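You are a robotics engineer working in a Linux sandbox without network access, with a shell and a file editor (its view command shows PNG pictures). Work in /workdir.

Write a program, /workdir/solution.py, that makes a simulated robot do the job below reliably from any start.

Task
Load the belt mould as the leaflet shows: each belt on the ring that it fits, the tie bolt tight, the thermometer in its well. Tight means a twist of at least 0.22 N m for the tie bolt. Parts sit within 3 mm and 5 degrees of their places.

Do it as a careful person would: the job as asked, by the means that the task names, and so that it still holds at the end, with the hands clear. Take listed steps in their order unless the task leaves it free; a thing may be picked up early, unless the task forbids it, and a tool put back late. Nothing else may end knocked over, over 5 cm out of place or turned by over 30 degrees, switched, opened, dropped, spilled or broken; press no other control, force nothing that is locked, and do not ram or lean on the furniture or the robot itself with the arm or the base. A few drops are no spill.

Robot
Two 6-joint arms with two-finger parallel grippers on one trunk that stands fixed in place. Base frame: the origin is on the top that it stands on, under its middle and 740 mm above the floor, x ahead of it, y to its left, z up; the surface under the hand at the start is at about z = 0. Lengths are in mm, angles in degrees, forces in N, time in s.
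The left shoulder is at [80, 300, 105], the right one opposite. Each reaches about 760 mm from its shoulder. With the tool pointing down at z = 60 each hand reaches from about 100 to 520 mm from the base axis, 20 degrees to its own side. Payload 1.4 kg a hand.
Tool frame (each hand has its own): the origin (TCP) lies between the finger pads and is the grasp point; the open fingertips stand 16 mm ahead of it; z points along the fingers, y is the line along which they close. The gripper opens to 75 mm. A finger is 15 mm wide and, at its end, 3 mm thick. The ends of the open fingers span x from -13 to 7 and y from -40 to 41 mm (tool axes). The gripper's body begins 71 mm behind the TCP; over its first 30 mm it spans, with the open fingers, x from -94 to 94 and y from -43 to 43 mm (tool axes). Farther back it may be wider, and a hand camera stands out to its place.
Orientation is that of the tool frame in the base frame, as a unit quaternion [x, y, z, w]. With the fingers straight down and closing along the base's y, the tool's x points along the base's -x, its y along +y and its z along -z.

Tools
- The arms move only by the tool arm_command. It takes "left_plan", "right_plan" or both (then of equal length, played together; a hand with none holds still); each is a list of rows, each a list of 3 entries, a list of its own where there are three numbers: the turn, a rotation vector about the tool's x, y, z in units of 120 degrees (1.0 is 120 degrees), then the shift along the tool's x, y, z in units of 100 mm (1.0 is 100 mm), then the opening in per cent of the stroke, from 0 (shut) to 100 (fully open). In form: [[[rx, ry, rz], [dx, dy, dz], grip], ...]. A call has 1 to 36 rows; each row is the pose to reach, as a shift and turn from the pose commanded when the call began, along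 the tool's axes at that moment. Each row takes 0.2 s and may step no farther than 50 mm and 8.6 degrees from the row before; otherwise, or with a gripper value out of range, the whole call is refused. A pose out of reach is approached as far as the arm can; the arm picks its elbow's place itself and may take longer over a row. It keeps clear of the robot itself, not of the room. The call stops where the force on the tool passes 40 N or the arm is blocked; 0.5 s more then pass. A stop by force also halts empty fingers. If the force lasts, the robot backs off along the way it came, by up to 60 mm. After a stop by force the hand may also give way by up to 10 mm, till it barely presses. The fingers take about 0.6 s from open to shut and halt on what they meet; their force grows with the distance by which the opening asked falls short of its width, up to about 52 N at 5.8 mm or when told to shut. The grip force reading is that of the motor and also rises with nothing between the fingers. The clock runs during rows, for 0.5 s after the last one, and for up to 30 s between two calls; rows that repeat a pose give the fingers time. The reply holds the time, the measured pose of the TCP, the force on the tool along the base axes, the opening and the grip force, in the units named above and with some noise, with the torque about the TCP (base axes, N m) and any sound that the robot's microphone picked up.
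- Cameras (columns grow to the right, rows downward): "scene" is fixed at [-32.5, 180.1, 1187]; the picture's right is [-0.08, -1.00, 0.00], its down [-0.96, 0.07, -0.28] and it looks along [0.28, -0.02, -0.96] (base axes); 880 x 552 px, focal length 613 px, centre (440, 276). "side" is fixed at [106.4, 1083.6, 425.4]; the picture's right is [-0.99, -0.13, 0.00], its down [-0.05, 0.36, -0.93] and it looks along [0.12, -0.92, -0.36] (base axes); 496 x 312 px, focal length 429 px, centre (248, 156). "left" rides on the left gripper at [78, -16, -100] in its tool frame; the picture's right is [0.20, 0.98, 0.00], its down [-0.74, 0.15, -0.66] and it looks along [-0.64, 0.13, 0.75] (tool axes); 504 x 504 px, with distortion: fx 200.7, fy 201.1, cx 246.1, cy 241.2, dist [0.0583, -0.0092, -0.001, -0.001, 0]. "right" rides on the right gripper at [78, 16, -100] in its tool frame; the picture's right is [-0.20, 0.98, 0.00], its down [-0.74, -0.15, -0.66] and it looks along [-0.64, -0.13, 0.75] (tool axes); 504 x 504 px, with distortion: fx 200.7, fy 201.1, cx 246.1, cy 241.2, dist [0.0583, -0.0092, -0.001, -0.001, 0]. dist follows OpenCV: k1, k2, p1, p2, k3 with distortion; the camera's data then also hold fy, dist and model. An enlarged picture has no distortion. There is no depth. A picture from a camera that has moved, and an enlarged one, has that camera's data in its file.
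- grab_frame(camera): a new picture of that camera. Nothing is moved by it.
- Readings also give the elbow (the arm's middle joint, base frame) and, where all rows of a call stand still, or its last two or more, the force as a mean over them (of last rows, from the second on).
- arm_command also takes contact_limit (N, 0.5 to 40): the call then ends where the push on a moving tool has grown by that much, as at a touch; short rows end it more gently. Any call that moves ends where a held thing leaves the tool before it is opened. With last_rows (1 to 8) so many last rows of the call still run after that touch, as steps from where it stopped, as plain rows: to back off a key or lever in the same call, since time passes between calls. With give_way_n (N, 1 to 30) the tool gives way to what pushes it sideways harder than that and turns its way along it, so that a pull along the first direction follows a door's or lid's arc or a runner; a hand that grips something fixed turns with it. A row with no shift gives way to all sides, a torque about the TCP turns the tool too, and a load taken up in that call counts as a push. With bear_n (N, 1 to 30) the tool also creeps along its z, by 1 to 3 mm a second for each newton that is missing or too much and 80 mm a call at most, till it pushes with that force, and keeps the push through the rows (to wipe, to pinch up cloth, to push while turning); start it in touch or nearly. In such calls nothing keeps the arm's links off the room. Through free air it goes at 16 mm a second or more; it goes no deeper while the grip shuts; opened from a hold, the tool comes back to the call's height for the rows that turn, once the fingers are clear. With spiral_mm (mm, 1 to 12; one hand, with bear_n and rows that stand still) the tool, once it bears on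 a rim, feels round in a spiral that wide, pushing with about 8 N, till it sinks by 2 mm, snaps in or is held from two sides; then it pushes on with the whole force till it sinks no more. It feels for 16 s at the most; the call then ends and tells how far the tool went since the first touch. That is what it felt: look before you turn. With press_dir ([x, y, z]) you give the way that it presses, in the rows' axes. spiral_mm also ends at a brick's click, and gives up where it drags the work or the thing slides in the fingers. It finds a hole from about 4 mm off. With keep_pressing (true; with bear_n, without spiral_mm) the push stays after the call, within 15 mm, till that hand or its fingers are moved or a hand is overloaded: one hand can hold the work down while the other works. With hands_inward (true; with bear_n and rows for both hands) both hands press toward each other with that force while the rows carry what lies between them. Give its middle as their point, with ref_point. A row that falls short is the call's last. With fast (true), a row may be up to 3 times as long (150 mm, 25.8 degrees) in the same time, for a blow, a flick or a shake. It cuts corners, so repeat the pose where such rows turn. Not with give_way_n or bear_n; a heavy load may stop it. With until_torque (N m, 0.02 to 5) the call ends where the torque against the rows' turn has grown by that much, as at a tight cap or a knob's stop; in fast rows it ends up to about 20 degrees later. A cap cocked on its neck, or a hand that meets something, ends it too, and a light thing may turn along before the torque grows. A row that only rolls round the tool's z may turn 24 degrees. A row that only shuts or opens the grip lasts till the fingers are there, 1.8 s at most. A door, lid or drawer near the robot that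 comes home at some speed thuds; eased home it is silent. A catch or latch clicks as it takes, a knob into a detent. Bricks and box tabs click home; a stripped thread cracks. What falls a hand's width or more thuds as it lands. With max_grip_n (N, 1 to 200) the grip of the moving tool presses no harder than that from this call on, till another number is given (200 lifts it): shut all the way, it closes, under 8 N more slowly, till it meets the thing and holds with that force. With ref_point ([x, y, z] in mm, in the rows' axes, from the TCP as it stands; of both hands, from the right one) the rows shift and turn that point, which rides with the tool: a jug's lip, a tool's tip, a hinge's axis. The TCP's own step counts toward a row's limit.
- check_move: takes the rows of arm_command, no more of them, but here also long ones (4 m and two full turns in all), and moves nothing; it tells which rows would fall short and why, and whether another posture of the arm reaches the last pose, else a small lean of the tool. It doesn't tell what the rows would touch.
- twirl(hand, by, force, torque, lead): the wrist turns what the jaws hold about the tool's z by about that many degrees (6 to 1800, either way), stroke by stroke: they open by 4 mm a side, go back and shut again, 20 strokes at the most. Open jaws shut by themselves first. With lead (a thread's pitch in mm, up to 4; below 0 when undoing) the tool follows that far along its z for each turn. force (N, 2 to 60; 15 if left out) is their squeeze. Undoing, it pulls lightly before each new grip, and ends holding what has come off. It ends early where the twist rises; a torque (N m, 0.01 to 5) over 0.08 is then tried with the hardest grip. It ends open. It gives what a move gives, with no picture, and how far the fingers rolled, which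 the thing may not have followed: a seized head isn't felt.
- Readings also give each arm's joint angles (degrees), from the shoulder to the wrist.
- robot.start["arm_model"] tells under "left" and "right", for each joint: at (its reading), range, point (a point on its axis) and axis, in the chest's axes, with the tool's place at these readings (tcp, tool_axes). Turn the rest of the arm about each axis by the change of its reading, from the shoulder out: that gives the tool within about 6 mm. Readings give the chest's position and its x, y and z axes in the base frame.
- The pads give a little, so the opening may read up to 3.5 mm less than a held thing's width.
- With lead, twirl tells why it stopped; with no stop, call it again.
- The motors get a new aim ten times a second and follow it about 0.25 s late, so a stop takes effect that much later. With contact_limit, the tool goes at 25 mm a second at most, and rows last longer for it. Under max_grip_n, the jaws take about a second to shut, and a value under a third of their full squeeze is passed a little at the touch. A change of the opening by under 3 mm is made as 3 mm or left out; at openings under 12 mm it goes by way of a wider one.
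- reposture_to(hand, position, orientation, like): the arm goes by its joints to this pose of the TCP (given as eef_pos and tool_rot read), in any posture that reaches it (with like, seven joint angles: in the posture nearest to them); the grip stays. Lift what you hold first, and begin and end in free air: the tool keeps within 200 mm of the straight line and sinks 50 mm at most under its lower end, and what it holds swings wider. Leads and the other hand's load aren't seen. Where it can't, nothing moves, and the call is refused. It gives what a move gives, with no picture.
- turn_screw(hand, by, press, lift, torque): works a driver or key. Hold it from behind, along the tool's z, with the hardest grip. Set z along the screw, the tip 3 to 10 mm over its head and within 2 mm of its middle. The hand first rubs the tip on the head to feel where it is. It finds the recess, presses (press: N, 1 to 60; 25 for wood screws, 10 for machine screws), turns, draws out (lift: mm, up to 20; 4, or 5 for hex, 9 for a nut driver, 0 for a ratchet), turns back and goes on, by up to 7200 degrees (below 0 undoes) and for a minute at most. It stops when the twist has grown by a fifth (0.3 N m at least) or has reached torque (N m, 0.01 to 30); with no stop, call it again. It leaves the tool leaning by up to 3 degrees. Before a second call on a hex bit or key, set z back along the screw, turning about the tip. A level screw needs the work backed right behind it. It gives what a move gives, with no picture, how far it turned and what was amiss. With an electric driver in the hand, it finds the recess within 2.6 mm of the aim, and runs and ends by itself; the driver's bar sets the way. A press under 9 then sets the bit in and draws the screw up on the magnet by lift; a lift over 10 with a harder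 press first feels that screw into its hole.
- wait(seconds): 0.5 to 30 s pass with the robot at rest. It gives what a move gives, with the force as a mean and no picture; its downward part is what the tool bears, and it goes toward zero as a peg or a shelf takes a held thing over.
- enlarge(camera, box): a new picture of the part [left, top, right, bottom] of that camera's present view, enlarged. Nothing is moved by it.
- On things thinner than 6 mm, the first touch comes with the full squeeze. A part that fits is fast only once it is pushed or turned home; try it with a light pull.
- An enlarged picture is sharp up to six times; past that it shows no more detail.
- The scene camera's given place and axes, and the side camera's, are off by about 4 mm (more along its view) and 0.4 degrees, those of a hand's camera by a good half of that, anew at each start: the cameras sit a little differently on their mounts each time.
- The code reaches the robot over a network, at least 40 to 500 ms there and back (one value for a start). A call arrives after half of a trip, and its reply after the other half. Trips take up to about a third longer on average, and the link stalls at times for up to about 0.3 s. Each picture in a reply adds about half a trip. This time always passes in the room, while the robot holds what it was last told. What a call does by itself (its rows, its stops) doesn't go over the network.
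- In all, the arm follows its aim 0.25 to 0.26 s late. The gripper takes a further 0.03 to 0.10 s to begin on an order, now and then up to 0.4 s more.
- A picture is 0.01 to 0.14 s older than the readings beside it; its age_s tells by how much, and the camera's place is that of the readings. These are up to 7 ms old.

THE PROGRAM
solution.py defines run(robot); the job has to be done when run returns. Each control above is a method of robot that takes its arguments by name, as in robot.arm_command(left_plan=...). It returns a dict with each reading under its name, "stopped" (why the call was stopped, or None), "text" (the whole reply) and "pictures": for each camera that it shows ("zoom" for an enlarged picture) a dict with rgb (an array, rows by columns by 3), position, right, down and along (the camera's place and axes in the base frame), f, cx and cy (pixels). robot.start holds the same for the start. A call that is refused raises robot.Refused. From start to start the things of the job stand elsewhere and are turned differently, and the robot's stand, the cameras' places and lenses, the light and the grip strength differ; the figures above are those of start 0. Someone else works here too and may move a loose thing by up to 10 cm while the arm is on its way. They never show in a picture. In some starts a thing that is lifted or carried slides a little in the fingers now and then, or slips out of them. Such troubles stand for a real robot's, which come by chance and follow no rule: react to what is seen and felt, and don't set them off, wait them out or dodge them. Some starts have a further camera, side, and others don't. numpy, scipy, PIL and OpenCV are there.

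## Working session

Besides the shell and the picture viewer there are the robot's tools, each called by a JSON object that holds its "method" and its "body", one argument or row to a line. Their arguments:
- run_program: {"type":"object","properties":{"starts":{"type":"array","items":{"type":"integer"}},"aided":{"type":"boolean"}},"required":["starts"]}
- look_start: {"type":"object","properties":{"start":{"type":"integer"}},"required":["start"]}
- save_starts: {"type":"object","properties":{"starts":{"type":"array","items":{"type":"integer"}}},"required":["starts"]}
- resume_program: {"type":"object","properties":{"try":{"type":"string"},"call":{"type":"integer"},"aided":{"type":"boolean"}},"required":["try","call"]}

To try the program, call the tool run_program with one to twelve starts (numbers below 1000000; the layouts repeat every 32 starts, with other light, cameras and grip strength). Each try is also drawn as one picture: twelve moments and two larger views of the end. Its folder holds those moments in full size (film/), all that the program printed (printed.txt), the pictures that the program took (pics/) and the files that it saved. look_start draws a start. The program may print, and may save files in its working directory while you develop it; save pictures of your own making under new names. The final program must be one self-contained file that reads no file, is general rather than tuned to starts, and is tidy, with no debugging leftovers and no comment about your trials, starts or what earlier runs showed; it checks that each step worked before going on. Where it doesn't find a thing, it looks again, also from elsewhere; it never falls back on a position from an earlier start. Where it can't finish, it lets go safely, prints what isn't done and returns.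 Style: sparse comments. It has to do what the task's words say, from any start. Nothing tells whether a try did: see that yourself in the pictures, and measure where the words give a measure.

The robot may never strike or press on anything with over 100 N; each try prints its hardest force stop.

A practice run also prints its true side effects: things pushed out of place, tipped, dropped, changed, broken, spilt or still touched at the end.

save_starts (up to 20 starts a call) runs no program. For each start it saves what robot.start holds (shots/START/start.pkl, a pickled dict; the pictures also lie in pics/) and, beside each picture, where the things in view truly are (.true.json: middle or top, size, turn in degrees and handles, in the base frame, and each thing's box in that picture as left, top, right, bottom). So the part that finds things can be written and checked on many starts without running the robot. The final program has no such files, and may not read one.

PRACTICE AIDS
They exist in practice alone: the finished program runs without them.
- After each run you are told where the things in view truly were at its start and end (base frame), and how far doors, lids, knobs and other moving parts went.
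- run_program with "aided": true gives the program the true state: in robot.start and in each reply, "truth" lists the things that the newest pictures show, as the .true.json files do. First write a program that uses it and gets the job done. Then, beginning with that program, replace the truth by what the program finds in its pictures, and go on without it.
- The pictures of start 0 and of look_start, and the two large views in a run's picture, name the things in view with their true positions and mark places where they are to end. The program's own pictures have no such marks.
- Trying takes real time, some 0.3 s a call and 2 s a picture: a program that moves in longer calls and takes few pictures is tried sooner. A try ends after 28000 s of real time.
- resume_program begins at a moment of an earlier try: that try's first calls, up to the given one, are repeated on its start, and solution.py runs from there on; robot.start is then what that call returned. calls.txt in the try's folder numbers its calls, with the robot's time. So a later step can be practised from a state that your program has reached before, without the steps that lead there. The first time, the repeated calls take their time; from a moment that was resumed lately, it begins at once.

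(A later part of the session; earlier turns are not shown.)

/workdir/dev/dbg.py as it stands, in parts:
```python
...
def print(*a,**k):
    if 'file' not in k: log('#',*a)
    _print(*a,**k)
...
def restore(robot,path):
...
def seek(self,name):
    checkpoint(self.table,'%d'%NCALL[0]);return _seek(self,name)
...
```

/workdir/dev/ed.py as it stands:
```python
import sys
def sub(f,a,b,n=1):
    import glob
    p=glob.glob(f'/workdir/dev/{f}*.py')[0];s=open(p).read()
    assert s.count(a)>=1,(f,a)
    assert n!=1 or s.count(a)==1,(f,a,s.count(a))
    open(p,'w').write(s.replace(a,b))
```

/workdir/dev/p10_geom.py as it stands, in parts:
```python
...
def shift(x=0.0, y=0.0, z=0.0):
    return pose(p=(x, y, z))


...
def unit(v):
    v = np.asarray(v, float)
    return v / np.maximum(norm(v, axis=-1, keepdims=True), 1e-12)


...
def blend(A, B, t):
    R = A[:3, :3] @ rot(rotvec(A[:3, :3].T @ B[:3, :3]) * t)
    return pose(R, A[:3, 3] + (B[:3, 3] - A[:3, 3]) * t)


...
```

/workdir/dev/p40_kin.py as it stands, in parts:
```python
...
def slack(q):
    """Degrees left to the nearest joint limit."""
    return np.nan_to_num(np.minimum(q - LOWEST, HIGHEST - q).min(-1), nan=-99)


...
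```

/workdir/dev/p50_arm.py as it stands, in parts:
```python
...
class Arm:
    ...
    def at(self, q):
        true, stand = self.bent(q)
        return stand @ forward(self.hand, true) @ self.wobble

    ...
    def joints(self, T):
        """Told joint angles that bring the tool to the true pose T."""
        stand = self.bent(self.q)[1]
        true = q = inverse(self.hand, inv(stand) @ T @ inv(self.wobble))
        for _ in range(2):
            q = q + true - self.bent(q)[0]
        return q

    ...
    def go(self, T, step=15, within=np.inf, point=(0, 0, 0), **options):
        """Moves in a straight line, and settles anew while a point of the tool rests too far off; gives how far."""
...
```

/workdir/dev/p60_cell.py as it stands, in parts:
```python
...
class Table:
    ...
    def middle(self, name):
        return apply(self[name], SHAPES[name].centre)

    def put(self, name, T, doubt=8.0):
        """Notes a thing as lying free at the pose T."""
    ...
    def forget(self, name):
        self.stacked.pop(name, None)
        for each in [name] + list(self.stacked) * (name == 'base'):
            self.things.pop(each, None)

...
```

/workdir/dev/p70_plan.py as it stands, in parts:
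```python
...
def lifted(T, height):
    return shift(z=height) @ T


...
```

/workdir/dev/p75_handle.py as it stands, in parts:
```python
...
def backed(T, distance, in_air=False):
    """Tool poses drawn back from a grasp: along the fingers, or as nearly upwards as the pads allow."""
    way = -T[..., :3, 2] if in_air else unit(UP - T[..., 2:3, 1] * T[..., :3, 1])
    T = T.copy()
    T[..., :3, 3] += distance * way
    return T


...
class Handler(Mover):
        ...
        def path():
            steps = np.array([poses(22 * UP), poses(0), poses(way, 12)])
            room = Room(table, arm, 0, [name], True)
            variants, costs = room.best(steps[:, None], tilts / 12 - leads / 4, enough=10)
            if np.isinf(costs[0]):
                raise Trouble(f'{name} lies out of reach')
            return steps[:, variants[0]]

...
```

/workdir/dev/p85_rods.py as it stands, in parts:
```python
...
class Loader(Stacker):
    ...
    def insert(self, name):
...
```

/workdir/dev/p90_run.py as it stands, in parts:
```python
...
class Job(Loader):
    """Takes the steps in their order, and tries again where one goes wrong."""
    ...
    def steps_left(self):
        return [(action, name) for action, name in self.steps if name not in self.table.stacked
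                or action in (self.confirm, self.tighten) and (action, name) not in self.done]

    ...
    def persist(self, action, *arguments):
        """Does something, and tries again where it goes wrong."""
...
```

```bash
cd /workdir; mkdir -p keep; cat dev/p[0-9]*.py > keep/sol_042.py; ls runs/042_start172 | grep -v -E '^(v|s|ck_)[0-9]' ; for d in runs/04[12]*; do echo -n "${d:5} strokes $(grep -c "grip (0,) {'max_grip_n': 36" $d/log.txt) "; grep twist $d/log.txt | tail -6 | head -5 | awk '{printf "%s:%s ", $4,$5}'; echo; done
```

```text
calls.txt
film
film.png
log.txt
pics
printed.txt
solution.py
041_start128 strokes 8 99.0:0.11 -100.0:0.01 -54.0:0.29 -49.0:0.41 -43.0:0.49 
041_start129 strokes 9 94.0:0.13 100.0:0.22 -100.0:-0.04 -81.0:0.4 -76.0:0.51 
041_start130 strokes 8 -100.0:0.07 99.0:0.01 -100.0:0.09 2.0:0.33 8.0:0.44 
041_start131 strokes 8 -100.0:-0.05 -17.0:0.21 -11.0:0.33 -5.0:0.39 1.0:0.42 
041_start132 strokes 8 -31.0:0.23 -26.0:0.35 -20.0:0.34 -14.0:0.44 -8.0:0.53 
041_start133 strokes 8 -42.0:0.2 -37.0:0.32 -31.0:0.35 -25.0:0.41 -20.0:0.47 
041_start134 strokes 8 -33.0:0.22 -27.0:0.38 -22.0:0.26 -16.0:0.38 -10.0:0.42 
041_start135 strokes 8 -100.0:-0.07 -22.0:0.29 -17.0:0.41 -11.0:0.43 -5.0:0.55 
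041_start138 strokes 8 -42.0:0.24 -37.0:0.36 -31.0:0.33 -25.0:0.41 -20.0:0.5 
041_start140 strokes 0 
041_start153 strokes 8 -100.0:0.04 99.0:-0.07 -100.0:0.07 -34.0:0.39 -28.0:0.4 
041_start159 strokes 8 -100.0:-0.03 99.0:0.08 -100.0:0.01 -31.0:0.33 -26.0:0.46 
042_start164 strokes 8 -99.0:0.14 99.0:0.13 -99.0:0.0 -19.0:0.38 -14.0:0.45 
042_start168 strokes 8 -99.0:-0.02 -33.0:0.24 -28.0:0.4 -22.0:0.37 -16.0:0.45 
042_start169 strokes 8 -100.0:0.01 -50.0:0.28 -44.0:0.35 -38.0:0.38 -32.0:0.43 
042_start171 strokes 9 99.0:0.07 -100.0:0.04 -20.0:0.35 -14.0:0.38 -9.0:0.44 
042_start172 strokes 8 -17.0:0.35 -12.0:0.38 -6.0:0.43 0.0:0.42 6.0:0.5 
042_start173 strokes 8 -100.0:0.04 11.0:0.28 16.0:0.34 22.0:0.39 28.0:0.46 
042_start175 strokes 8 -18.0:0.24 -12.0:0.32 -6.0:0.37 -1.0:0.4 5.0:0.47 
042_start177 strokes 8 10.0:0.32 16.0:0.35 22.0:0.34 27.0:0.38 33.0:0.39 
042_start179 strokes 8 -20.0:0.28 -14.0:0.34 -8.0:0.39 -3.0:0.41 3.0:0.48 
042_start180 strokes 8 -100.0:0.05 -41.0:0.25 -36.0:0.36 -30.0:0.39 -24.0:0.49 
042_start181 strokes 8 99.0:0.14 -100.0:0.0 -12.0:0.25 -6.0:0.43 -0.0:0.48 
042_start182 strokes 8 99.0:0.07 -100.0:0.06 -3.0:0.34 3.0:0.44 9.0:0.47 
```

```bash
cd /workdir; grep -Ev 'see .* (OK|no)' runs/042_start169/log.txt | grep -E -B10 -A10 '# something keeps' | cut -c6-150 | sed 's/  */ /g; s/\[ /[/g; s/ \]/]/g; s/\. / /g'; echo;  grep -Ev 'see .* (OK|no)' runs/042_start182/log.txt | grep -E -B6 -A6 '# left arm cannot' | cut -c6-150 | sed 's/  */ /g; s/\[ /[/g; s/ \]/]/g; s/\. / /g'
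```

```text
c381 grip (62,) {} 62.4 0.0
c382 twist -1.0 0.04 74.9 lag 0.9
c382 checkpoint 382
c382 >> insert thermometer
c382 plan thermometer 0.7s direct [1.8 0.1] stations 40
c382 pick thermometer left axis [0.7 0 0.7] at [-17.1 0 -7.6]
c385 settle left 1 err [-4.5 -0.7 -10.6] 1.4 q [-47 62 25 48 -4 1.] F [0.2, 0.7, -0.9] w 16.1 dr [-0 0.1 0.1 0.1 -0.1 -0.2]
c387 settle left 2 err [-2.8 -3.3 -0.7] 0.3 q [-47 58 39 36 -3 1.] F [-3.7, 2.0, -1.4] w 16.1 dr [-0.1 0.1 0.2 -0.2 -0 -0.3]
c389 settle left 4 err [-4.1 -2.6 -0.3] 0.4 q [-47 57 45 32 -3 1.] F [-5.6, 5.8, -1.5] w 16.1 dr [-0.1 0.1 0.2 -0.1 -0 -0.3]
c390 settle left 1 err [-3.4 -3.1 6.7] 0.5 q [-47 57 44 32 -3 1.] F [-1.8, 2.3, -0.6] w 16.1 dr [-0.1 0.1 0.2 -0.1 -0 -0.3]
c390 # something keeps the hand from thermometer
c390 >> recover something keeps the hand from thermometer 1
c391 settle left 7 err [-3.3 -2 -1.6] 0.5 q [-47 58 34 41 -4 1.] F [0.6, 0.0, -0.6] w 16.1 dr [-0.1 0.1 0.2 -0.1 -0 -0.3]
c391 checkpoint 391
c391 >> insert thermometer
c391 plan thermometer 1.8s direct [1.6 0.1] stations 40
c391 pick thermometer left axis [0.9 0 0.5] at [-20.6 0 -3.]
c393 settle left 1 err [-2.8 -3.1 1.3] 0.3 q [-44 43 68 7 -14 7.] F [1.1, -1.6, 0.5] w 16.1 dr [-0.1 0 0.1 0 0 -0.3]
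c395 settle left 2 err [-2.7 -0.9 -0.5] 0.1 q [-44 44 74 1 -14 7.] F [0.8, -0.5, 0.1] w 16.1 dr [-0.1 -0 0.1 -0.1 0.2 -0.3]
c397 settle left 4 err [-2.1 -0.4 4.7] 0.3 q [-44 45 76 -2 -14 7.] F [-4.3, 4.6, 0.7] w 16.1 dr [-0.1 -0 0.1 -0.1 0.1 -0.3]
c398 settle left 1 err [-2.5 -2.1 3.9] 0.5 q [-44 46 75 -2 -14 7.] F [-0.5, 1.6, 0.5] w 16.1 dr [-0.1 -0 0.1 -0.1 0.1 -0.3]

c313 settle left 13 err [0.1 0.3 -1.1] 0.4 q [-25 -59 143 13 5 1.] F [-1.1, -0.4, -0.7] w 6.6 dr [-0 0 0.2 0.8 0.1 -0.]
c317 bolt seen True [-0.1 1.2 -16.7] lean 1.0 unsure 0.45
c319 TRUE tie bolt 0 [306 200 220.] -> [305 200 139.] tilt 1
c319 settle left 21 err [-0 0.2 -2.9] 0.6 q [-26 -66 163 0 6 1.] F [0.6, -0.7, -1.4] w 6.6 dr [-0 0 0.2 0.6 0.1 -0.]
c320 TRUE tie bolt 0 [305 200 139.] -> [305 200 99.] tilt 0
c320 grip (56,) {} 56.3 0.0
c320 # left arm cannot reach
c320 >> recover left arm cannot reach 1
c321 settle left 6 err [1.2 -0.3 4.9] 1.1 q [-25 -64 156 3 5 0.] F [0.0, -1.3, 0.6] w 56.3 dr [-0 0 0.1 0.5 0.1 -0.]
c322 grip (26.6,) {} 26.7 0.0
c322 checkpoint 322
c322 >> confirm bolt
c325 settle right 1 err [-0.4 -0.2 -0.7] 0.3 q [64 2 80 50 -0 1.] F [-0.4, -1.3, -0.8] w 26.7 dr [-0 0 -0 0.2 0.1 -0.]
```

```bash
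cd /workdir; for f in runs/0{30,32,34,41,42}*/log.txt; do awk -v r=${f:5:12} '/ pick /{p=$4" "$5; pc=$2} /TRUE/{l=$0} /# .*was not where/{sub(/.*TRUE/,"",l); print r, pc, $2, $4,$5, "|", l}' $f; done | sed 's/  */ /g' | cut -c1-120
```

```text
030_start36/ c126 c130 stack ring | medium mould r 0 [417. 432. 13.] -> [384. 524. 13.] tilt 0
030_start42/ c58 c62 stack ring | largest mould 0 [487. 430. 13.] -> [515. 346. 13.] tilt 0
032_start51/ c196 c201 belt 42 | uncured belt 42 [394. 7. 6.] -> [373. 57. 6.] tilt 0
032_start51/ c394 c397 thermometer was | bolt holder 0 [ 455. -130. 45.] -> [ 457. -133. 45.] tilt 0
032_start53/ c84 c88 ring 60 | largest mould 0 [505. 458. 13.] -> [486. 549. 13.] tilt 0
032_start54/ c351 c356 thermometer was | tie bolt 0 [307. 199. 143.] -> [305. 200. 99.] tilt 0
032_start73/ c353 c358 thermometer was | tie bolt 0 [287. -67. 141.] -> [286. -67. 99.] tilt 0
032_start75/ c53 c57 belt 60 | uncured belt 60 [ 440. -357. 6.] -> [ 409. -439. 6.] tilt 0
032_start79/ c128 c133 ring 54 | large mould ri 0 [468. 111. 13.] -> [515. 60. 13.] tilt 0
032_start80/ c467 c606 thermometer was | dial thermomet 0 [153. 5. 37.] -> [205. -97. 34.] tilt 180
034_start115 c206 c212 ring 36 | smallest mould 0 [143. 216. 13.] -> [135. 121. 13.] tilt 0
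034_start59/ c97 c103 belt 54 | uncured belt 54 [130. -29. 6.] -> [ 94. -89. 6.] tilt 0
034_start60/ c215 c220 belt 42 | uncured belt 42 [ 331. -172. 6.] -> [ 346. -254. 6.] tilt 0
034_start61/ c186 c191 ring 42 | small mould ri 0 [233. 184. 13.] -> [224. 117. 13.] tilt 0
034_start63/ c133 c138 ring 48 | medium mould r 0 [267. 468. 13.] -> [219. 496. 13.] tilt 0
041_start128 c71 c77 belt 60 | uncured belt 60 [151. 83. 6.] -> [187. 144. 6.] tilt 0
041_start129 c76 c80 belt 60 | dial thermomet 0 [229. -12. 57.] -> [230. -10. 34.] tilt 180
041_start134 c102 c109 belt 54 | uncured belt 54 [ 362. -150. 6.] -> [ 406. -186. 6.] tilt 0
041_start140 c76 c83 belt 60 | uncured belt 60 [ 364. -287. 6.] -> [ 440. -318. 6.] tilt 0
042_start169 c39 c43 ring 60 | largest mould 0 [210. 86. 13.] -> [209. 136. 13.] tilt 0
042_start179 c147 c153 belt 48 | uncured belt 48 [ 198. -155. 6.] -> [ 148. -187. 6.] tilt 0
```

```bash
cd /workdir; python - <<'E'
import sys;sys.path.insert(0,'dev')
from ed import sub
sub('p50','''    def roll(self, angle''','''    def retreat(self, T, step):
        """Goes as far towards a pose as the joints allow."""
        poses = [blend(self.at(self.aim), T, t) for t in np.linspace(1, 0, 6)]
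        self.go(next((S for S in poses if slack(self.joints(S)) > 0), poses[-1]), step, free=False)

    def roll(self, angle''')
sub('p85',"arm.go(backed(arm.at(arm.aim), 55, True), 10)","arm.retreat(backed(arm.at(arm.aim), 55, True), 10)")
sub('p75',"arm.go(backed(arm.at(arm.aim), 45), 10)","arm.retreat(backed(arm.at(arm.aim), 45), 10)")
sub('p80',"arm.go(lifted(arm.at(arm.aim), 28), 6)","arm.retreat(lifted(arm.at(arm.aim), 28), 6)")
sub('p90',"""                rise = next((h for h in (30, 15) if slack(arm.joints(lifted(arm.pose, h))) > 0), 0)
                arm.go(lifted(arm.pose, rise), 6, free=False)
""","""                arm.retreat(lifted(arm.pose, 30), 6)
""")
E
grep -E 'checkpoint|>>' runs/042_start164/log.txt | cut -c6-60 | paste -sd' ' | sed 's/  */ /g'
```

```text
c2 >> look_from_above ['base', 'leaflet', 'ring 60', 'b c52 checkpoint 52 c52 >> stack ring 60 c72 checkpoint 72 c72 >> stack belt 60 c94 checkpoint 94 c94 >> stack ring 54 c116 checkpoint 116 c116 >> stack belt 54 c135 checkpoint 135 c135 >> stack ring 48 c153 checkpoint 153 c153 >> stack belt 48 c176 checkpoint 176 c176 >> stack ring 42 c196 checkpoint 196 c196 >> stack belt 42 c214 checkpoint 214 c214 >> stack ring 36 c232 checkpoint 232 c232 >> stack belt 36 c252 checkpoint 252 c252 >> stack cover c274 checkpoint 274 c274 >> stack collar c301 checkpoint 301 c301 >> insert bolt c352 checkpoint 352 c352 >> confirm bolt c359 checkpoint 359 c359 >> tighten bolt c413 checkpoint 413 c413 >> insert thermometer c468 checkpoint 468 c468 >> confirm thermometer c477 >> clear_hands
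```

```bash
cd /workdir; sed -i 's/poses\[-1\]), step, free=False)/poses[-1]), step)/' dev/p50_arm.py; cat > dev/e23.py <<'E'
def run(robot):
    job=Job(restore(robot,'/workdir/runs/042_start164/ck_153.pkl'));table=job.table;L,R=job.arms
    name='belt 48'
    job.persist(job.drag,R,name,-60*unit((table.middle(name)-R.foot)*[1,1,0]))
    job.seek(name)
    table.put('base',shift(-50,50)@table['base'],1.0)
    _s=Job.seated;n=[0]
    def seated(self,arm,name):
        r=_s(self,arm,name);n[0]+=1
        if n[0]==1: self.table.put(name,self.table[name],3.0);return False
        return r
    Job.seated=seated
    job.persist(job.take_step)
    table.forget(name)
    job.persist(job.take_step)
    print(job.steps_left()[0][1])
E
./mk e23
```

```text
(no output)
```

{"method": "resume_program", "body": {
  "try": "042_start164",
  "call": 153,
  "aided": true
}}

```text
start 164: the program ran to its end; ended at 1219 s after 394 calls; force stops 0; side effects: none; picture: runs/043_start164/film.png
truly, at the start (base frame, mm): largest mould ring middle [160.0, 428.0, 13.0], turned -174.0 degrees; uncured belt middle [333.0, -409.0, 6.0], turned -88.0 degrees; large mould ring middle [259.0, 348.0, 13.0], turned 105.0 degrees; uncured belt middle [245.0, -193.0, 6.0], turned -91.0 degrees; medium mould ring middle [417.0, 432.0, 13.0], turned 162.0 degrees; uncured belt middle [682.0, -182.0, 6.0], turned 32.0 degrees; small mould ring middle [223.0, -40.0, 13.0], turned -156.0 degrees; uncured belt middle [318.0, -81.0, 6.0], turned 116.0 degrees; smallest mould ring middle [311.0, 242.0, 13.0], turned -105.0 degrees; uncured belt middle [204.0, 99.0, 6.0], turned 88.0 degrees; mould cover middle [493.0, 21.0, 10.0], turned -12.0 degrees; thrust collar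 middle [405.0, 56.0, 8.0], turned -28.0 degrees; dial thermometer middle [274.0, -288.0, 34.0], turned 85.0 degrees; tie bolt middle [412.0, -40.0, 12.0], turned 3.0 degrees; bolt holder middle [455.0, -230.0, 45.0], turned -90.0 degrees; mould base middle [305.0, 100.0, 24.0], turned -90.0 degrees
truly, at the end (base frame, mm): largest mould ring middle [305.0, 100.0, 31.0], turned 66.0 degrees; uncured belt middle [305.0, 100.0, 32.0], turned -7.0 degrees; large mould ring middle [306.0, 100.0, 52.0], turned 55.0 degrees; uncured belt middle [306.0, 100.0, 53.0], turned -42.0 degrees; medium mould ring middle [306.0, 100.0, 73.0], turned 102.0 degrees; uncured belt middle [626.0, -246.0, 23.0], turned -88.0 degrees; small mould ring middle [223.0, -40.0, 13.0], turned -156.0 degrees; uncured belt middle [318.0, -81.0, 6.0], turned 116.0 degrees; smallest mould ring middle [311.0, 242.0, 13.0], turned -105.0 degrees; uncured belt middle [204.0, 99.0, 6.0], turned 88.0 degrees; mould cover middle [493.0, 21.0, 10.0], turned -12.0 degrees; thrust collar middle [405.0, 56.0, 8.0], turned -28.0 degrees; dial thermometer middle [274.0, -288.0, 34.0], turned 85.0 degrees; tie bolt middle [412.0, -40.0, 12.0], turned 3.0 degrees; mould base middle [305.0, 100.0, 24.0], turned -90.0 degrees; leaflet middle [646.0, 114.0, 133.0], turned -92.0 degrees
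the mould is not where it had been seen
belt 48 was not where it had been seen
left arm: ["row 12 (row 12: the arm can't take that pose from this posture; short by 9.0 mm and 1.0 degrees)"]
belt 48
```

```bash
cd /workdir; ./lg 043 'see .* (OK|no)|settle|checkp' | cut -c1-150 | head -70
```

```text
c153 >> drag right belt 48 [-58.9 -11.5 -0.]
c155 grip (0,) {'max_grip_n': 12} 0.0 9.1
c161 TRUE uncured belt 48 [682 -182 6.] -> [680 -183 10.] tilt 10
c162 TRUE uncured belt 48 [680 -183 10.] -> [634 -189 23.] tilt 90
c163 TRUE uncured belt 48 [634 -189 23.] -> [625 -198 23.] tilt 90
c163 >> look_from_above ['belt 48']
c164 TRUE uncured belt 48 [625 -198 23.] -> [626 -246 23.] tilt 90
c174 survey scene 1s [] missing ['belt 48']
c186 survey scene 1s [] missing ['belt 48']
c198 survey scene 1s [] missing ['belt 48']
c210 survey scene 1s [] missing ['belt 48']
c210 >> look_around ['belt 48']
c214 survey right 0s [] missing ['belt 48']
c218 survey left 0s [] missing ['belt 48']
c222 survey right 0s [] missing ['belt 48']
c226 survey left 0s [] missing ['belt 48']
c229 survey left 0s [] missing ['belt 48']
c233 survey right 0s [] missing ['belt 48']
c237 survey left 0s [] missing ['belt 48']
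c240 survey left 0s [] missing ['belt 48']
c243 survey left 0s [] missing ['belt 48']
c248 survey right 0s [] missing ['belt 48']
c248 >> look_from_above ['belt 48']
c259 survey scene 1s [] missing ['belt 48']
c271 survey scene 1s [] missing ['belt 48']
c283 survey scene 1s [] missing ['belt 48']
c295 survey scene 1s [] missing ['belt 48']
c295 >> look_around ['belt 48']
c299 survey right 0s [] missing ['belt 48']
c303 survey left 0s [] missing ['belt 48']
c308 survey right 0s [] missing ['belt 48']
c313 survey left 0s [] missing ['belt 48']
c317 survey right 0s [] missing ['belt 48']
c320 survey right 0s [] missing ['belt 48']
c324 survey left 0s [] missing ['belt 48']
c327 survey left 0s [] missing ['belt 48']
c330 survey left 0s [] missing ['belt 48']
c334 survey right 0s [] missing ['belt 48']
c334 >> look_in_place belt 48
c339 # the mould is not where it had been seen
c339 >> recover the mould is not where it had been seen 1
c340 grip (20.0,) {} 20.1 0.0
c340 >> find_mould
c350 survey scene 1s [('base', array([302., 103., 10.])), ('ring 60', array([302., 103., 31.])), ('belt 60', array([302., 103., 32.])), ('ring 54', ar
c350 >> stack belt 48
c350 plan belt 48 0.1s direct [0 0.1] stations 0
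c350 pick belt 48 left axis [-0.2 0 -1.] at [1.1 22.4 22.8]
c355 survey left 0s [] missing ['belt 48']
c355 # belt 48 was not where it had been seen
c355 >> recover belt 48 was not where it had been seen 2
c355 >> look_from_above ['belt 48']
c366 survey scene 1s [] missing ['belt 48']
c378 survey scene 1s [] missing ['belt 48']
c390 survey scene 1s [] missing ['belt 48']
c402 survey scene 1s [] missing ['belt 48']
c402 >> look_around ['belt 48']
c406 survey right 0s [] missing ['belt 48']
c410 survey left 0s [] missing ['belt 48']
c414 survey right 0s [] missing ['belt 48']
c418 survey left 0s [] missing ['belt 48']
c421 survey left 0s [] missing ['belt 48']
c425 survey right 0s [] missing ['belt 48']
c429 survey left 0s [] missing ['belt 48']
c432 survey left 0s [] missing ['belt 48']
c435 survey left 0s [] missing ['belt 48']
c439 survey right 0s [] missing ['belt 48']
c439 >> look_in_place belt 48
c444 belt 48 left seated False [-0.5 0.3 -11.4]
c444 >> look_from_above ['belt 48']
c455 survey scene 1s [] missing ['belt 48']
```

```bash
cd /workdir && ls && wc -l dev/p*.py && cat mk
```

```text
__pycache__
dev
keep
lg
m.png
m2.png
mk
mont.py
pics
runs
shots
solution.py
start0
summ.py
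vv
    93 dev/p10_geom.py
   192 dev/p20_shapes.py
   312 dev/p30_view.py
   182 dev/p35_find.py
   108 dev/p40_kin.py
   257 dev/p50_arm.py
   212 dev/p60_cell.py
   225 dev/p70_plan.py
   314 dev/p75_handle.py
    78 dev/p80_job.py
   157 dev/p85_rods.py
   172 dev/p90_run.py
  2302 total
#!/bin/bash
cd /workdir; if [ -z "$1" ]; then cat dev/p[0-9]*.py > solution.py; else cat dev/p[0-9]*.py dev/dbg.py dev/$1.py > solution.py; fi; python -m pyflakes solution.py 2>/dev/null | head; python -m py_compile solution.py
```

```bash
cd /workdir && cat dev/p10*.py dev/p20*.py
```

```text
"""Loads the belt mould: rings with their belts, cover, collar, tie bolt, thermometer."""
from collections import Counter
from copy import copy

import cv2
import numpy as np
from scipy import fft
from scipy.sparse.csgraph import dijkstra
from scipy.spatial import ConvexHull
from scipy.spatial.distance import cdist
from scipy.spatial.transform import Rotation

UP = np.array([0.0, 0.0, 1.0])
inv = np.linalg.inv
norm = np.linalg.norm


# ---------------------------------------------------------------- geometry

def rx(a):
    c, s = np.cos(np.radians(a)), np.sin(np.radians(a))
    return np.array([[1, 0, 0], [0, c, -s], [0, s, c]])


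def ry(a):
    c, s = np.cos(np.radians(a)), np.sin(np.radians(a))
    return np.array([[c, 0, s], [0, 1, 0], [-s, 0, c]])


def rz(a):
    c, s = np.cos(np.radians(a)), np.sin(np.radians(a))
    return np.array([[c, -s, 0], [s, c, 0], [0, 0, 1]])


def rot(vector):
    return Rotation.from_rotvec(vector, degrees=True).as_matrix()


def rotvec(R):
    return Rotation.from_matrix(R).as_rotvec(degrees=True)


def pose(R=np.eye(3), p=(0, 0, 0)):
    T = np.eye(4)
    T[:3, :3], T[:3, 3] = R, p
    return T


def shift(x=0.0, y=0.0, z=0.0):
    return pose(p=(x, y, z))


def apply(T, points):
    return np.asarray(points) @ T[:3, :3].T + T[:3, 3]


def about(R, point):
    return pose(R, point - R @ point)


def unit(v):
    v = np.asarray(v, float)
    return v / np.maximum(norm(v, axis=-1, keepdims=True), 1e-12)


def angle(a, b):
    return np.degrees(np.arccos(np.clip(unit(a) @ unit(b), -1, 1)))


def bearing(v):
    return np.degrees(np.arctan2(v[1], v[0]))


def wrap(a):
    return (a + 180) % 360 - 180


def swing(a, b):
    """The least rotation that takes direction a to direction b."""
    axis = np.cross(a, b)
    if norm(axis) < 1e-9:
        axis = np.cross(a, [0.6, 0.8, 0.01])
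    return rot(unit(axis) * angle(a, b))


def blend(A, B, t):
    R = A[:3, :3] @ rot(rotvec(A[:3, :3].T @ B[:3, :3]) * t)
    return pose(R, A[:3, 3] + (B[:3, 3] - A[:3, 3]) * t)


def gap(A, B):
    return norm(A[:3, 3] - B[:3, 3]), norm(rotvec(A[:3, :3].T @ B[:3, :3]))



# ---------------------------------------------------------------- shapes
# Each shape gives its edges, what it hides from an eye, and its distance from points.
# An edge point is (place, tangent, radius); a slender shaft gives its middle line and its radius.

def columns(*values):
    return np.stack(np.broadcast_arrays(*values), -1)


class Lathe:
    """A solid of revolution about z, from its outline of (radius, height)."""

    def __init__(self, outline, faint=()):
        self.outline = np.array(outline, float)
        self.faint = faint
        self.radius, self.top = self.outline.max(0)
        self.foot = self.outline[:, 1].min()
        self.centre = np.array([0, 0, (self.top + self.foot) / 2])
        self.bound = np.hypot(self.radius, (self.top - self.foot) / 2)
        size = ((self.top - self.foot) * 10 + 5, self.radius * 10 + 5)
        section = np.zeros(np.int32(size), np.uint8)
        cv2.fillPoly(section, [np.int32(np.round((self.outline - [0, self.foot]) * 10 + [0, 2]))], 1)
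        self.section = cv2.erode(section, np.ones((3, 3), np.uint8)) > 0

    def inside(self, p):
        r = np.clip(np.hypot(p[..., 0], p[..., 1]) * 10 + 0.5, 0, self.section.shape[1] - 1)
        z = np.clip((p[..., 2] - self.foot) * 10 + 2.5, 0, self.section.shape[0] - 1)
        return self.section[z.astype(int), r.astype(int)]

    def hides(self, points, eye):
        ray = unit(eye - points)
        along = ((self.centre - points) * ray).sum(1)
        half = self.bound ** 2 - norm(points + along[:, None] * ray - self.centre, axis=1) ** 2
        half = np.sqrt(np.maximum(half, 0))
        near, far = np.maximum(along - half, 0.3), np.minimum(along + half, norm(eye - points, axis=1))
        hidden = np.zeros(len(points), bool)
        i = np.flatnonzero(far > near)
        t = near[i, None] + (far - near)[i, None] * np.linspace(0, 1, 48) ** 1.7
        hidden[i] = self.inside(points[i, None] + t[..., None] * ray[i, None]).any(1)
        return hidden

    def edges(self, eye, step):
        found = []
        facing, away = np.arctan2(eye[1], eye[0]), np.hypot(eye[0], eye[1])
        for i, (r, z) in enumerate(self.outline):
            if r > 0 and i not in self.faint:
                a = facing + np.linspace(0, 2 * np.pi, max(12, int(2 * np.pi * r / step)), endpoint=False)
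                found.append(columns(r * np.cos(a), r * np.sin(a), z, -np.sin(a), np.cos(a), 0, 0))
            r2, z2 = self.outline[(i + 1) % len(self.outline)]
            if r == r2 and z2 - z > 2 and 0 < r < away:
                slender = z2 - z > 15 * r
                h = np.linspace(z, z2, max(2, int((z2 - z) / step * (1 + slender))) + 2)[1:-1]
                for a in [facing] if slender else facing + np.arccos(r / away) * np.array([1, -1]):
                    lift = slender * r * (eye[2] - h) / away
                    found.append(columns(r * np.cos(a), r * np.sin(a), h + lift, 0, 0, 1, r * slender))
        return np.vstack(found)

    def distance(self, p):
        side = np.roll(self.outline, -1, 0) - self.outline
        d = np.stack([np.hypot(p[:, 0], p[:, 1]), p[:, 2]], -1)[:, None] - self.outline
        t = np.clip((d * side).sum(-1) / (side ** 2).sum(-1), 0, 1)
        return norm(d - t[..., None] * side, axis=-1).min(1) * np.where(self.inside(p), -1, 1)


class Hull:
    """A convex solid; its edges are those of the given chains of corners."""

    def __init__(self, corners, chains=()):
        corners = np.array(corners, float)
        self.planes = np.unique(ConvexHull(corners).equations.round(5), axis=0)
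        self.lines = [(corners[i], corners[j]) for chain in chains for i, j in zip(chain, chain[1:])]
        self.centre = (corners.min(0) + corners.max(0)) / 2
        self.bound = norm(corners - self.centre, axis=1).max()

    def hides(self, points, eye):
        depth = points @ self.planes[:, :3].T + self.planes[:, 3] + 0.15
        rate = (eye - points) @ self.planes[:, :3].T + 1e-9
        enter = np.where(rate < 0, -depth / rate, 0).max(1, initial=0)
        leave = np.where(rate > 0, -depth / rate, 1).min(1, initial=1)
        return leave > enter

    def edges(self, eye, step):
        found = []
        for a, b in self.lines:
            t = np.linspace(0.06, 0.94, max(3, int(norm(b - a) / step / 1.5)))
            found.append(columns(*(a + np.outer(t, b - a)).T, *unit(b - a), 0))
        return np.vstack(found)

    def distance(self, p):
        return (p @ self.planes[:, :3].T + self.planes[:, 3]).max(1)


def block(length, width, height, bevel):
    """A box that stands on z = 0, with a bevel round its top."""
    levels = [(bevel, height), (0, height - bevel), (0, min(bevel, 1.0))]
    corners = [(i * (length / 2 - inset), j * (width / 2 - inset), z)
               for inset, z in levels for i, j in ((1, 1), (-1, 1), (-1, -1), (1, -1))]
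    return Hull(corners, [(k, k + 1, k + 2, k + 3, k) for k in (0, 4, 8)])


class Body:
    """Shapes fixed to one another."""

    def __init__(self, *members):
        members = [m if isinstance(m, tuple) else (m, np.eye(4)) for m in members]
        self.members = [(shape, T, inv(T)) for shape, T in members]
        centres = np.array([apply(T, shape.centre) for shape, T in members])
        bounds = np.array([shape.bound for shape, _ in members])
        self.centre = centres[bounds.argmax()]
        self.bound = (norm(centres - self.centre, axis=1) + bounds).max()

    def hides(self, points, eye):
        return np.any([shape.hides(apply(back, points), apply(back, eye)) for shape, _, back in self.members], 0)

    def edges(self, eye, step):
        found = [(shape.edges(apply(back, eye), step), T) for shape, T, back in self.members]
        return np.vstack([np.c_[apply(T, e[:, :3]), e[:, 3:6] @ T[:3, :3].T, e[:, 6]] for e, T in found])

    def distance(self, p):
        return np.min([shape.distance(apply(back, p)) for shape, _, back in self.members], 0)


class Balls:
    """A cluster of balls, as it stands for an arm."""

    def __init__(self, centres, radii):
        self.centres, self.radii = centres, radii
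        self.centre = centres.mean(0)
        self.bound = (norm(centres - self.centre, axis=1) + radii).max()

    def hides(self, points, eye):
        far = norm(points - eye, axis=1, keepdims=True)
        along = np.clip((points - eye) / far @ (self.centres - eye).T, 0, far)
        return (norm(self.centres - eye, axis=1) ** 2 - along ** 2 < self.radii ** 2).any(1)

    def distance(self, p):
        return (cdist(p, self.centres) - self.radii).min(1)


def post(radius, foot, top):
    return Lathe([(0, foot), (radius, foot), (radius, top), (0, top)])


def spigot(z):
    return [(9, z), (9, z + 3.2), (7.4, z + 5), (6.25, z + 5), (4.75, z + 3)]


def ring(size):
    r = size / 2
    return Lathe([(4.75, 0), (r, 0.5), (r, 8), (r - 4, 8), (r - 4, 18.75), (r - 5.57, 21)] + spigot(21),
                 faint=(0, 3, 6))


def belt(size):
    return Lathe([(size / 2 - 3.3, 0), (size / 2, 0), (size / 2, 12), (size / 2 - 3.3, 12)])


def well(radius, foot, top, hole):
    return Lathe([(radius, foot), (radius, top - 1), (radius - 1, top), (hole + 2, top), (hole, top - 3),
                  (hole, foot)], faint=(5,))


WELL_AT = np.array([68.0, 0.0, 48.0])
COVER = Lathe([(4.75, 0), (19, 0.3), (19, 12.9), (18, 14)] + spigot(14), faint=(0, 4))
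COLLAR = Lathe([(4.75, 0), (14, 0.4), (14, 16), (6.75, 16), (4.75, 14)], faint=(0,))
BASE = Body(block(180, 120, 18, 2), Lathe([(4.75, 18)] + spigot(18), faint=(0,)),
            (well(10, 18, 48, 2.5), shift(WELL_AT[0])))
HOLDER = Body(block(130, 60, 12, 1.5), (well(10, 12, 90, 4.75), shift(-35)), (well(10, 12, 42, 2.5), shift(36)))
LEAFLET = Hull([(x, y, z) for y, z in ((-96, 0), (53, 265), (96, 0)) for x in (-210, 210)], [(0, 1, 3, 2, 0)])
ROLL = post(80, 0, 40)
BOARD = Hull([(x, y, z) for x in (-900, 900) for y in (105, 300) for z in (0, 150)])
BOXES = Hull([(x, y, z) for x in (-750, -400) for y in (-75, 110) for z in (0, 105)])
PEDESTAL = Hull([(x, y, z) for x in (-41, 41) for y in (-106, 106) for z in (-20, 64)])
MAST = Lathe([(0, 0), (58, 0), (58, 45), (38, 70), (38, 600), (0, 600)])
# The bolt and the thermometer have their origin at the tip and their z towards the head.
BOLT = Lathe([(0, 0), (2.8, 0), (4, 2.5), (4, 144), (10, 144), (11, 145), (11, 154), (18.7, 154), (18.7, 168.3),
              (14.5, 168.3), (14.5, 170), (0, 170)], faint=(1, 2, 3, 4, 6, 9))
THERMOMETER = Lathe([(0, 0), (1.9, 3), (1.9, 50.5), (5.5, 50.5), (5.5, 55.5), (17.5, 55.5), (19, 57), (19, 68),
                     (0, 68)], faint=(1, 2, 4))
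FINGER = Hull([(-33.4, 0.7, -18.8), (-6.5, -0.4, 12.1), (5, 0.2, 14.5), (5.9, 2.6, 13.8), (6.2, 7.3, -13.5),
               (6.5, 0, -13), (6.5, 0, -45), (-55, 0, -45), (-6, 2.6, 12), (-55, 12, -45), (6.3, 12, -30)],
              [(0, 1, 2, 3, 4)])
FINGER_ROOT = Hull([(6.2, 7.3, -13.5), (6.5, 24.5, -55), (6.5, 0, -13.5), (6.5, 0, -71), (6.5, 27, -66),
                    (-33, 0, -19), (-78, 0, -71), (-78, 26, -66), (-33, 7, -19)], [(0, 1)])
PALM = Hull([(x, y, z) for x in (-94, -12) for y in (-52, 52) for z in (-60, -200)])


def fingers(opening):
    mirror = pose(np.diag([1.0, -1.0, 1.0]))
    return Body(*[(shape, M @ shift(0, opening / 2))
                  for shape in (FINGER, FINGER_ROOT) for M in (np.eye(4), mirror)])
```

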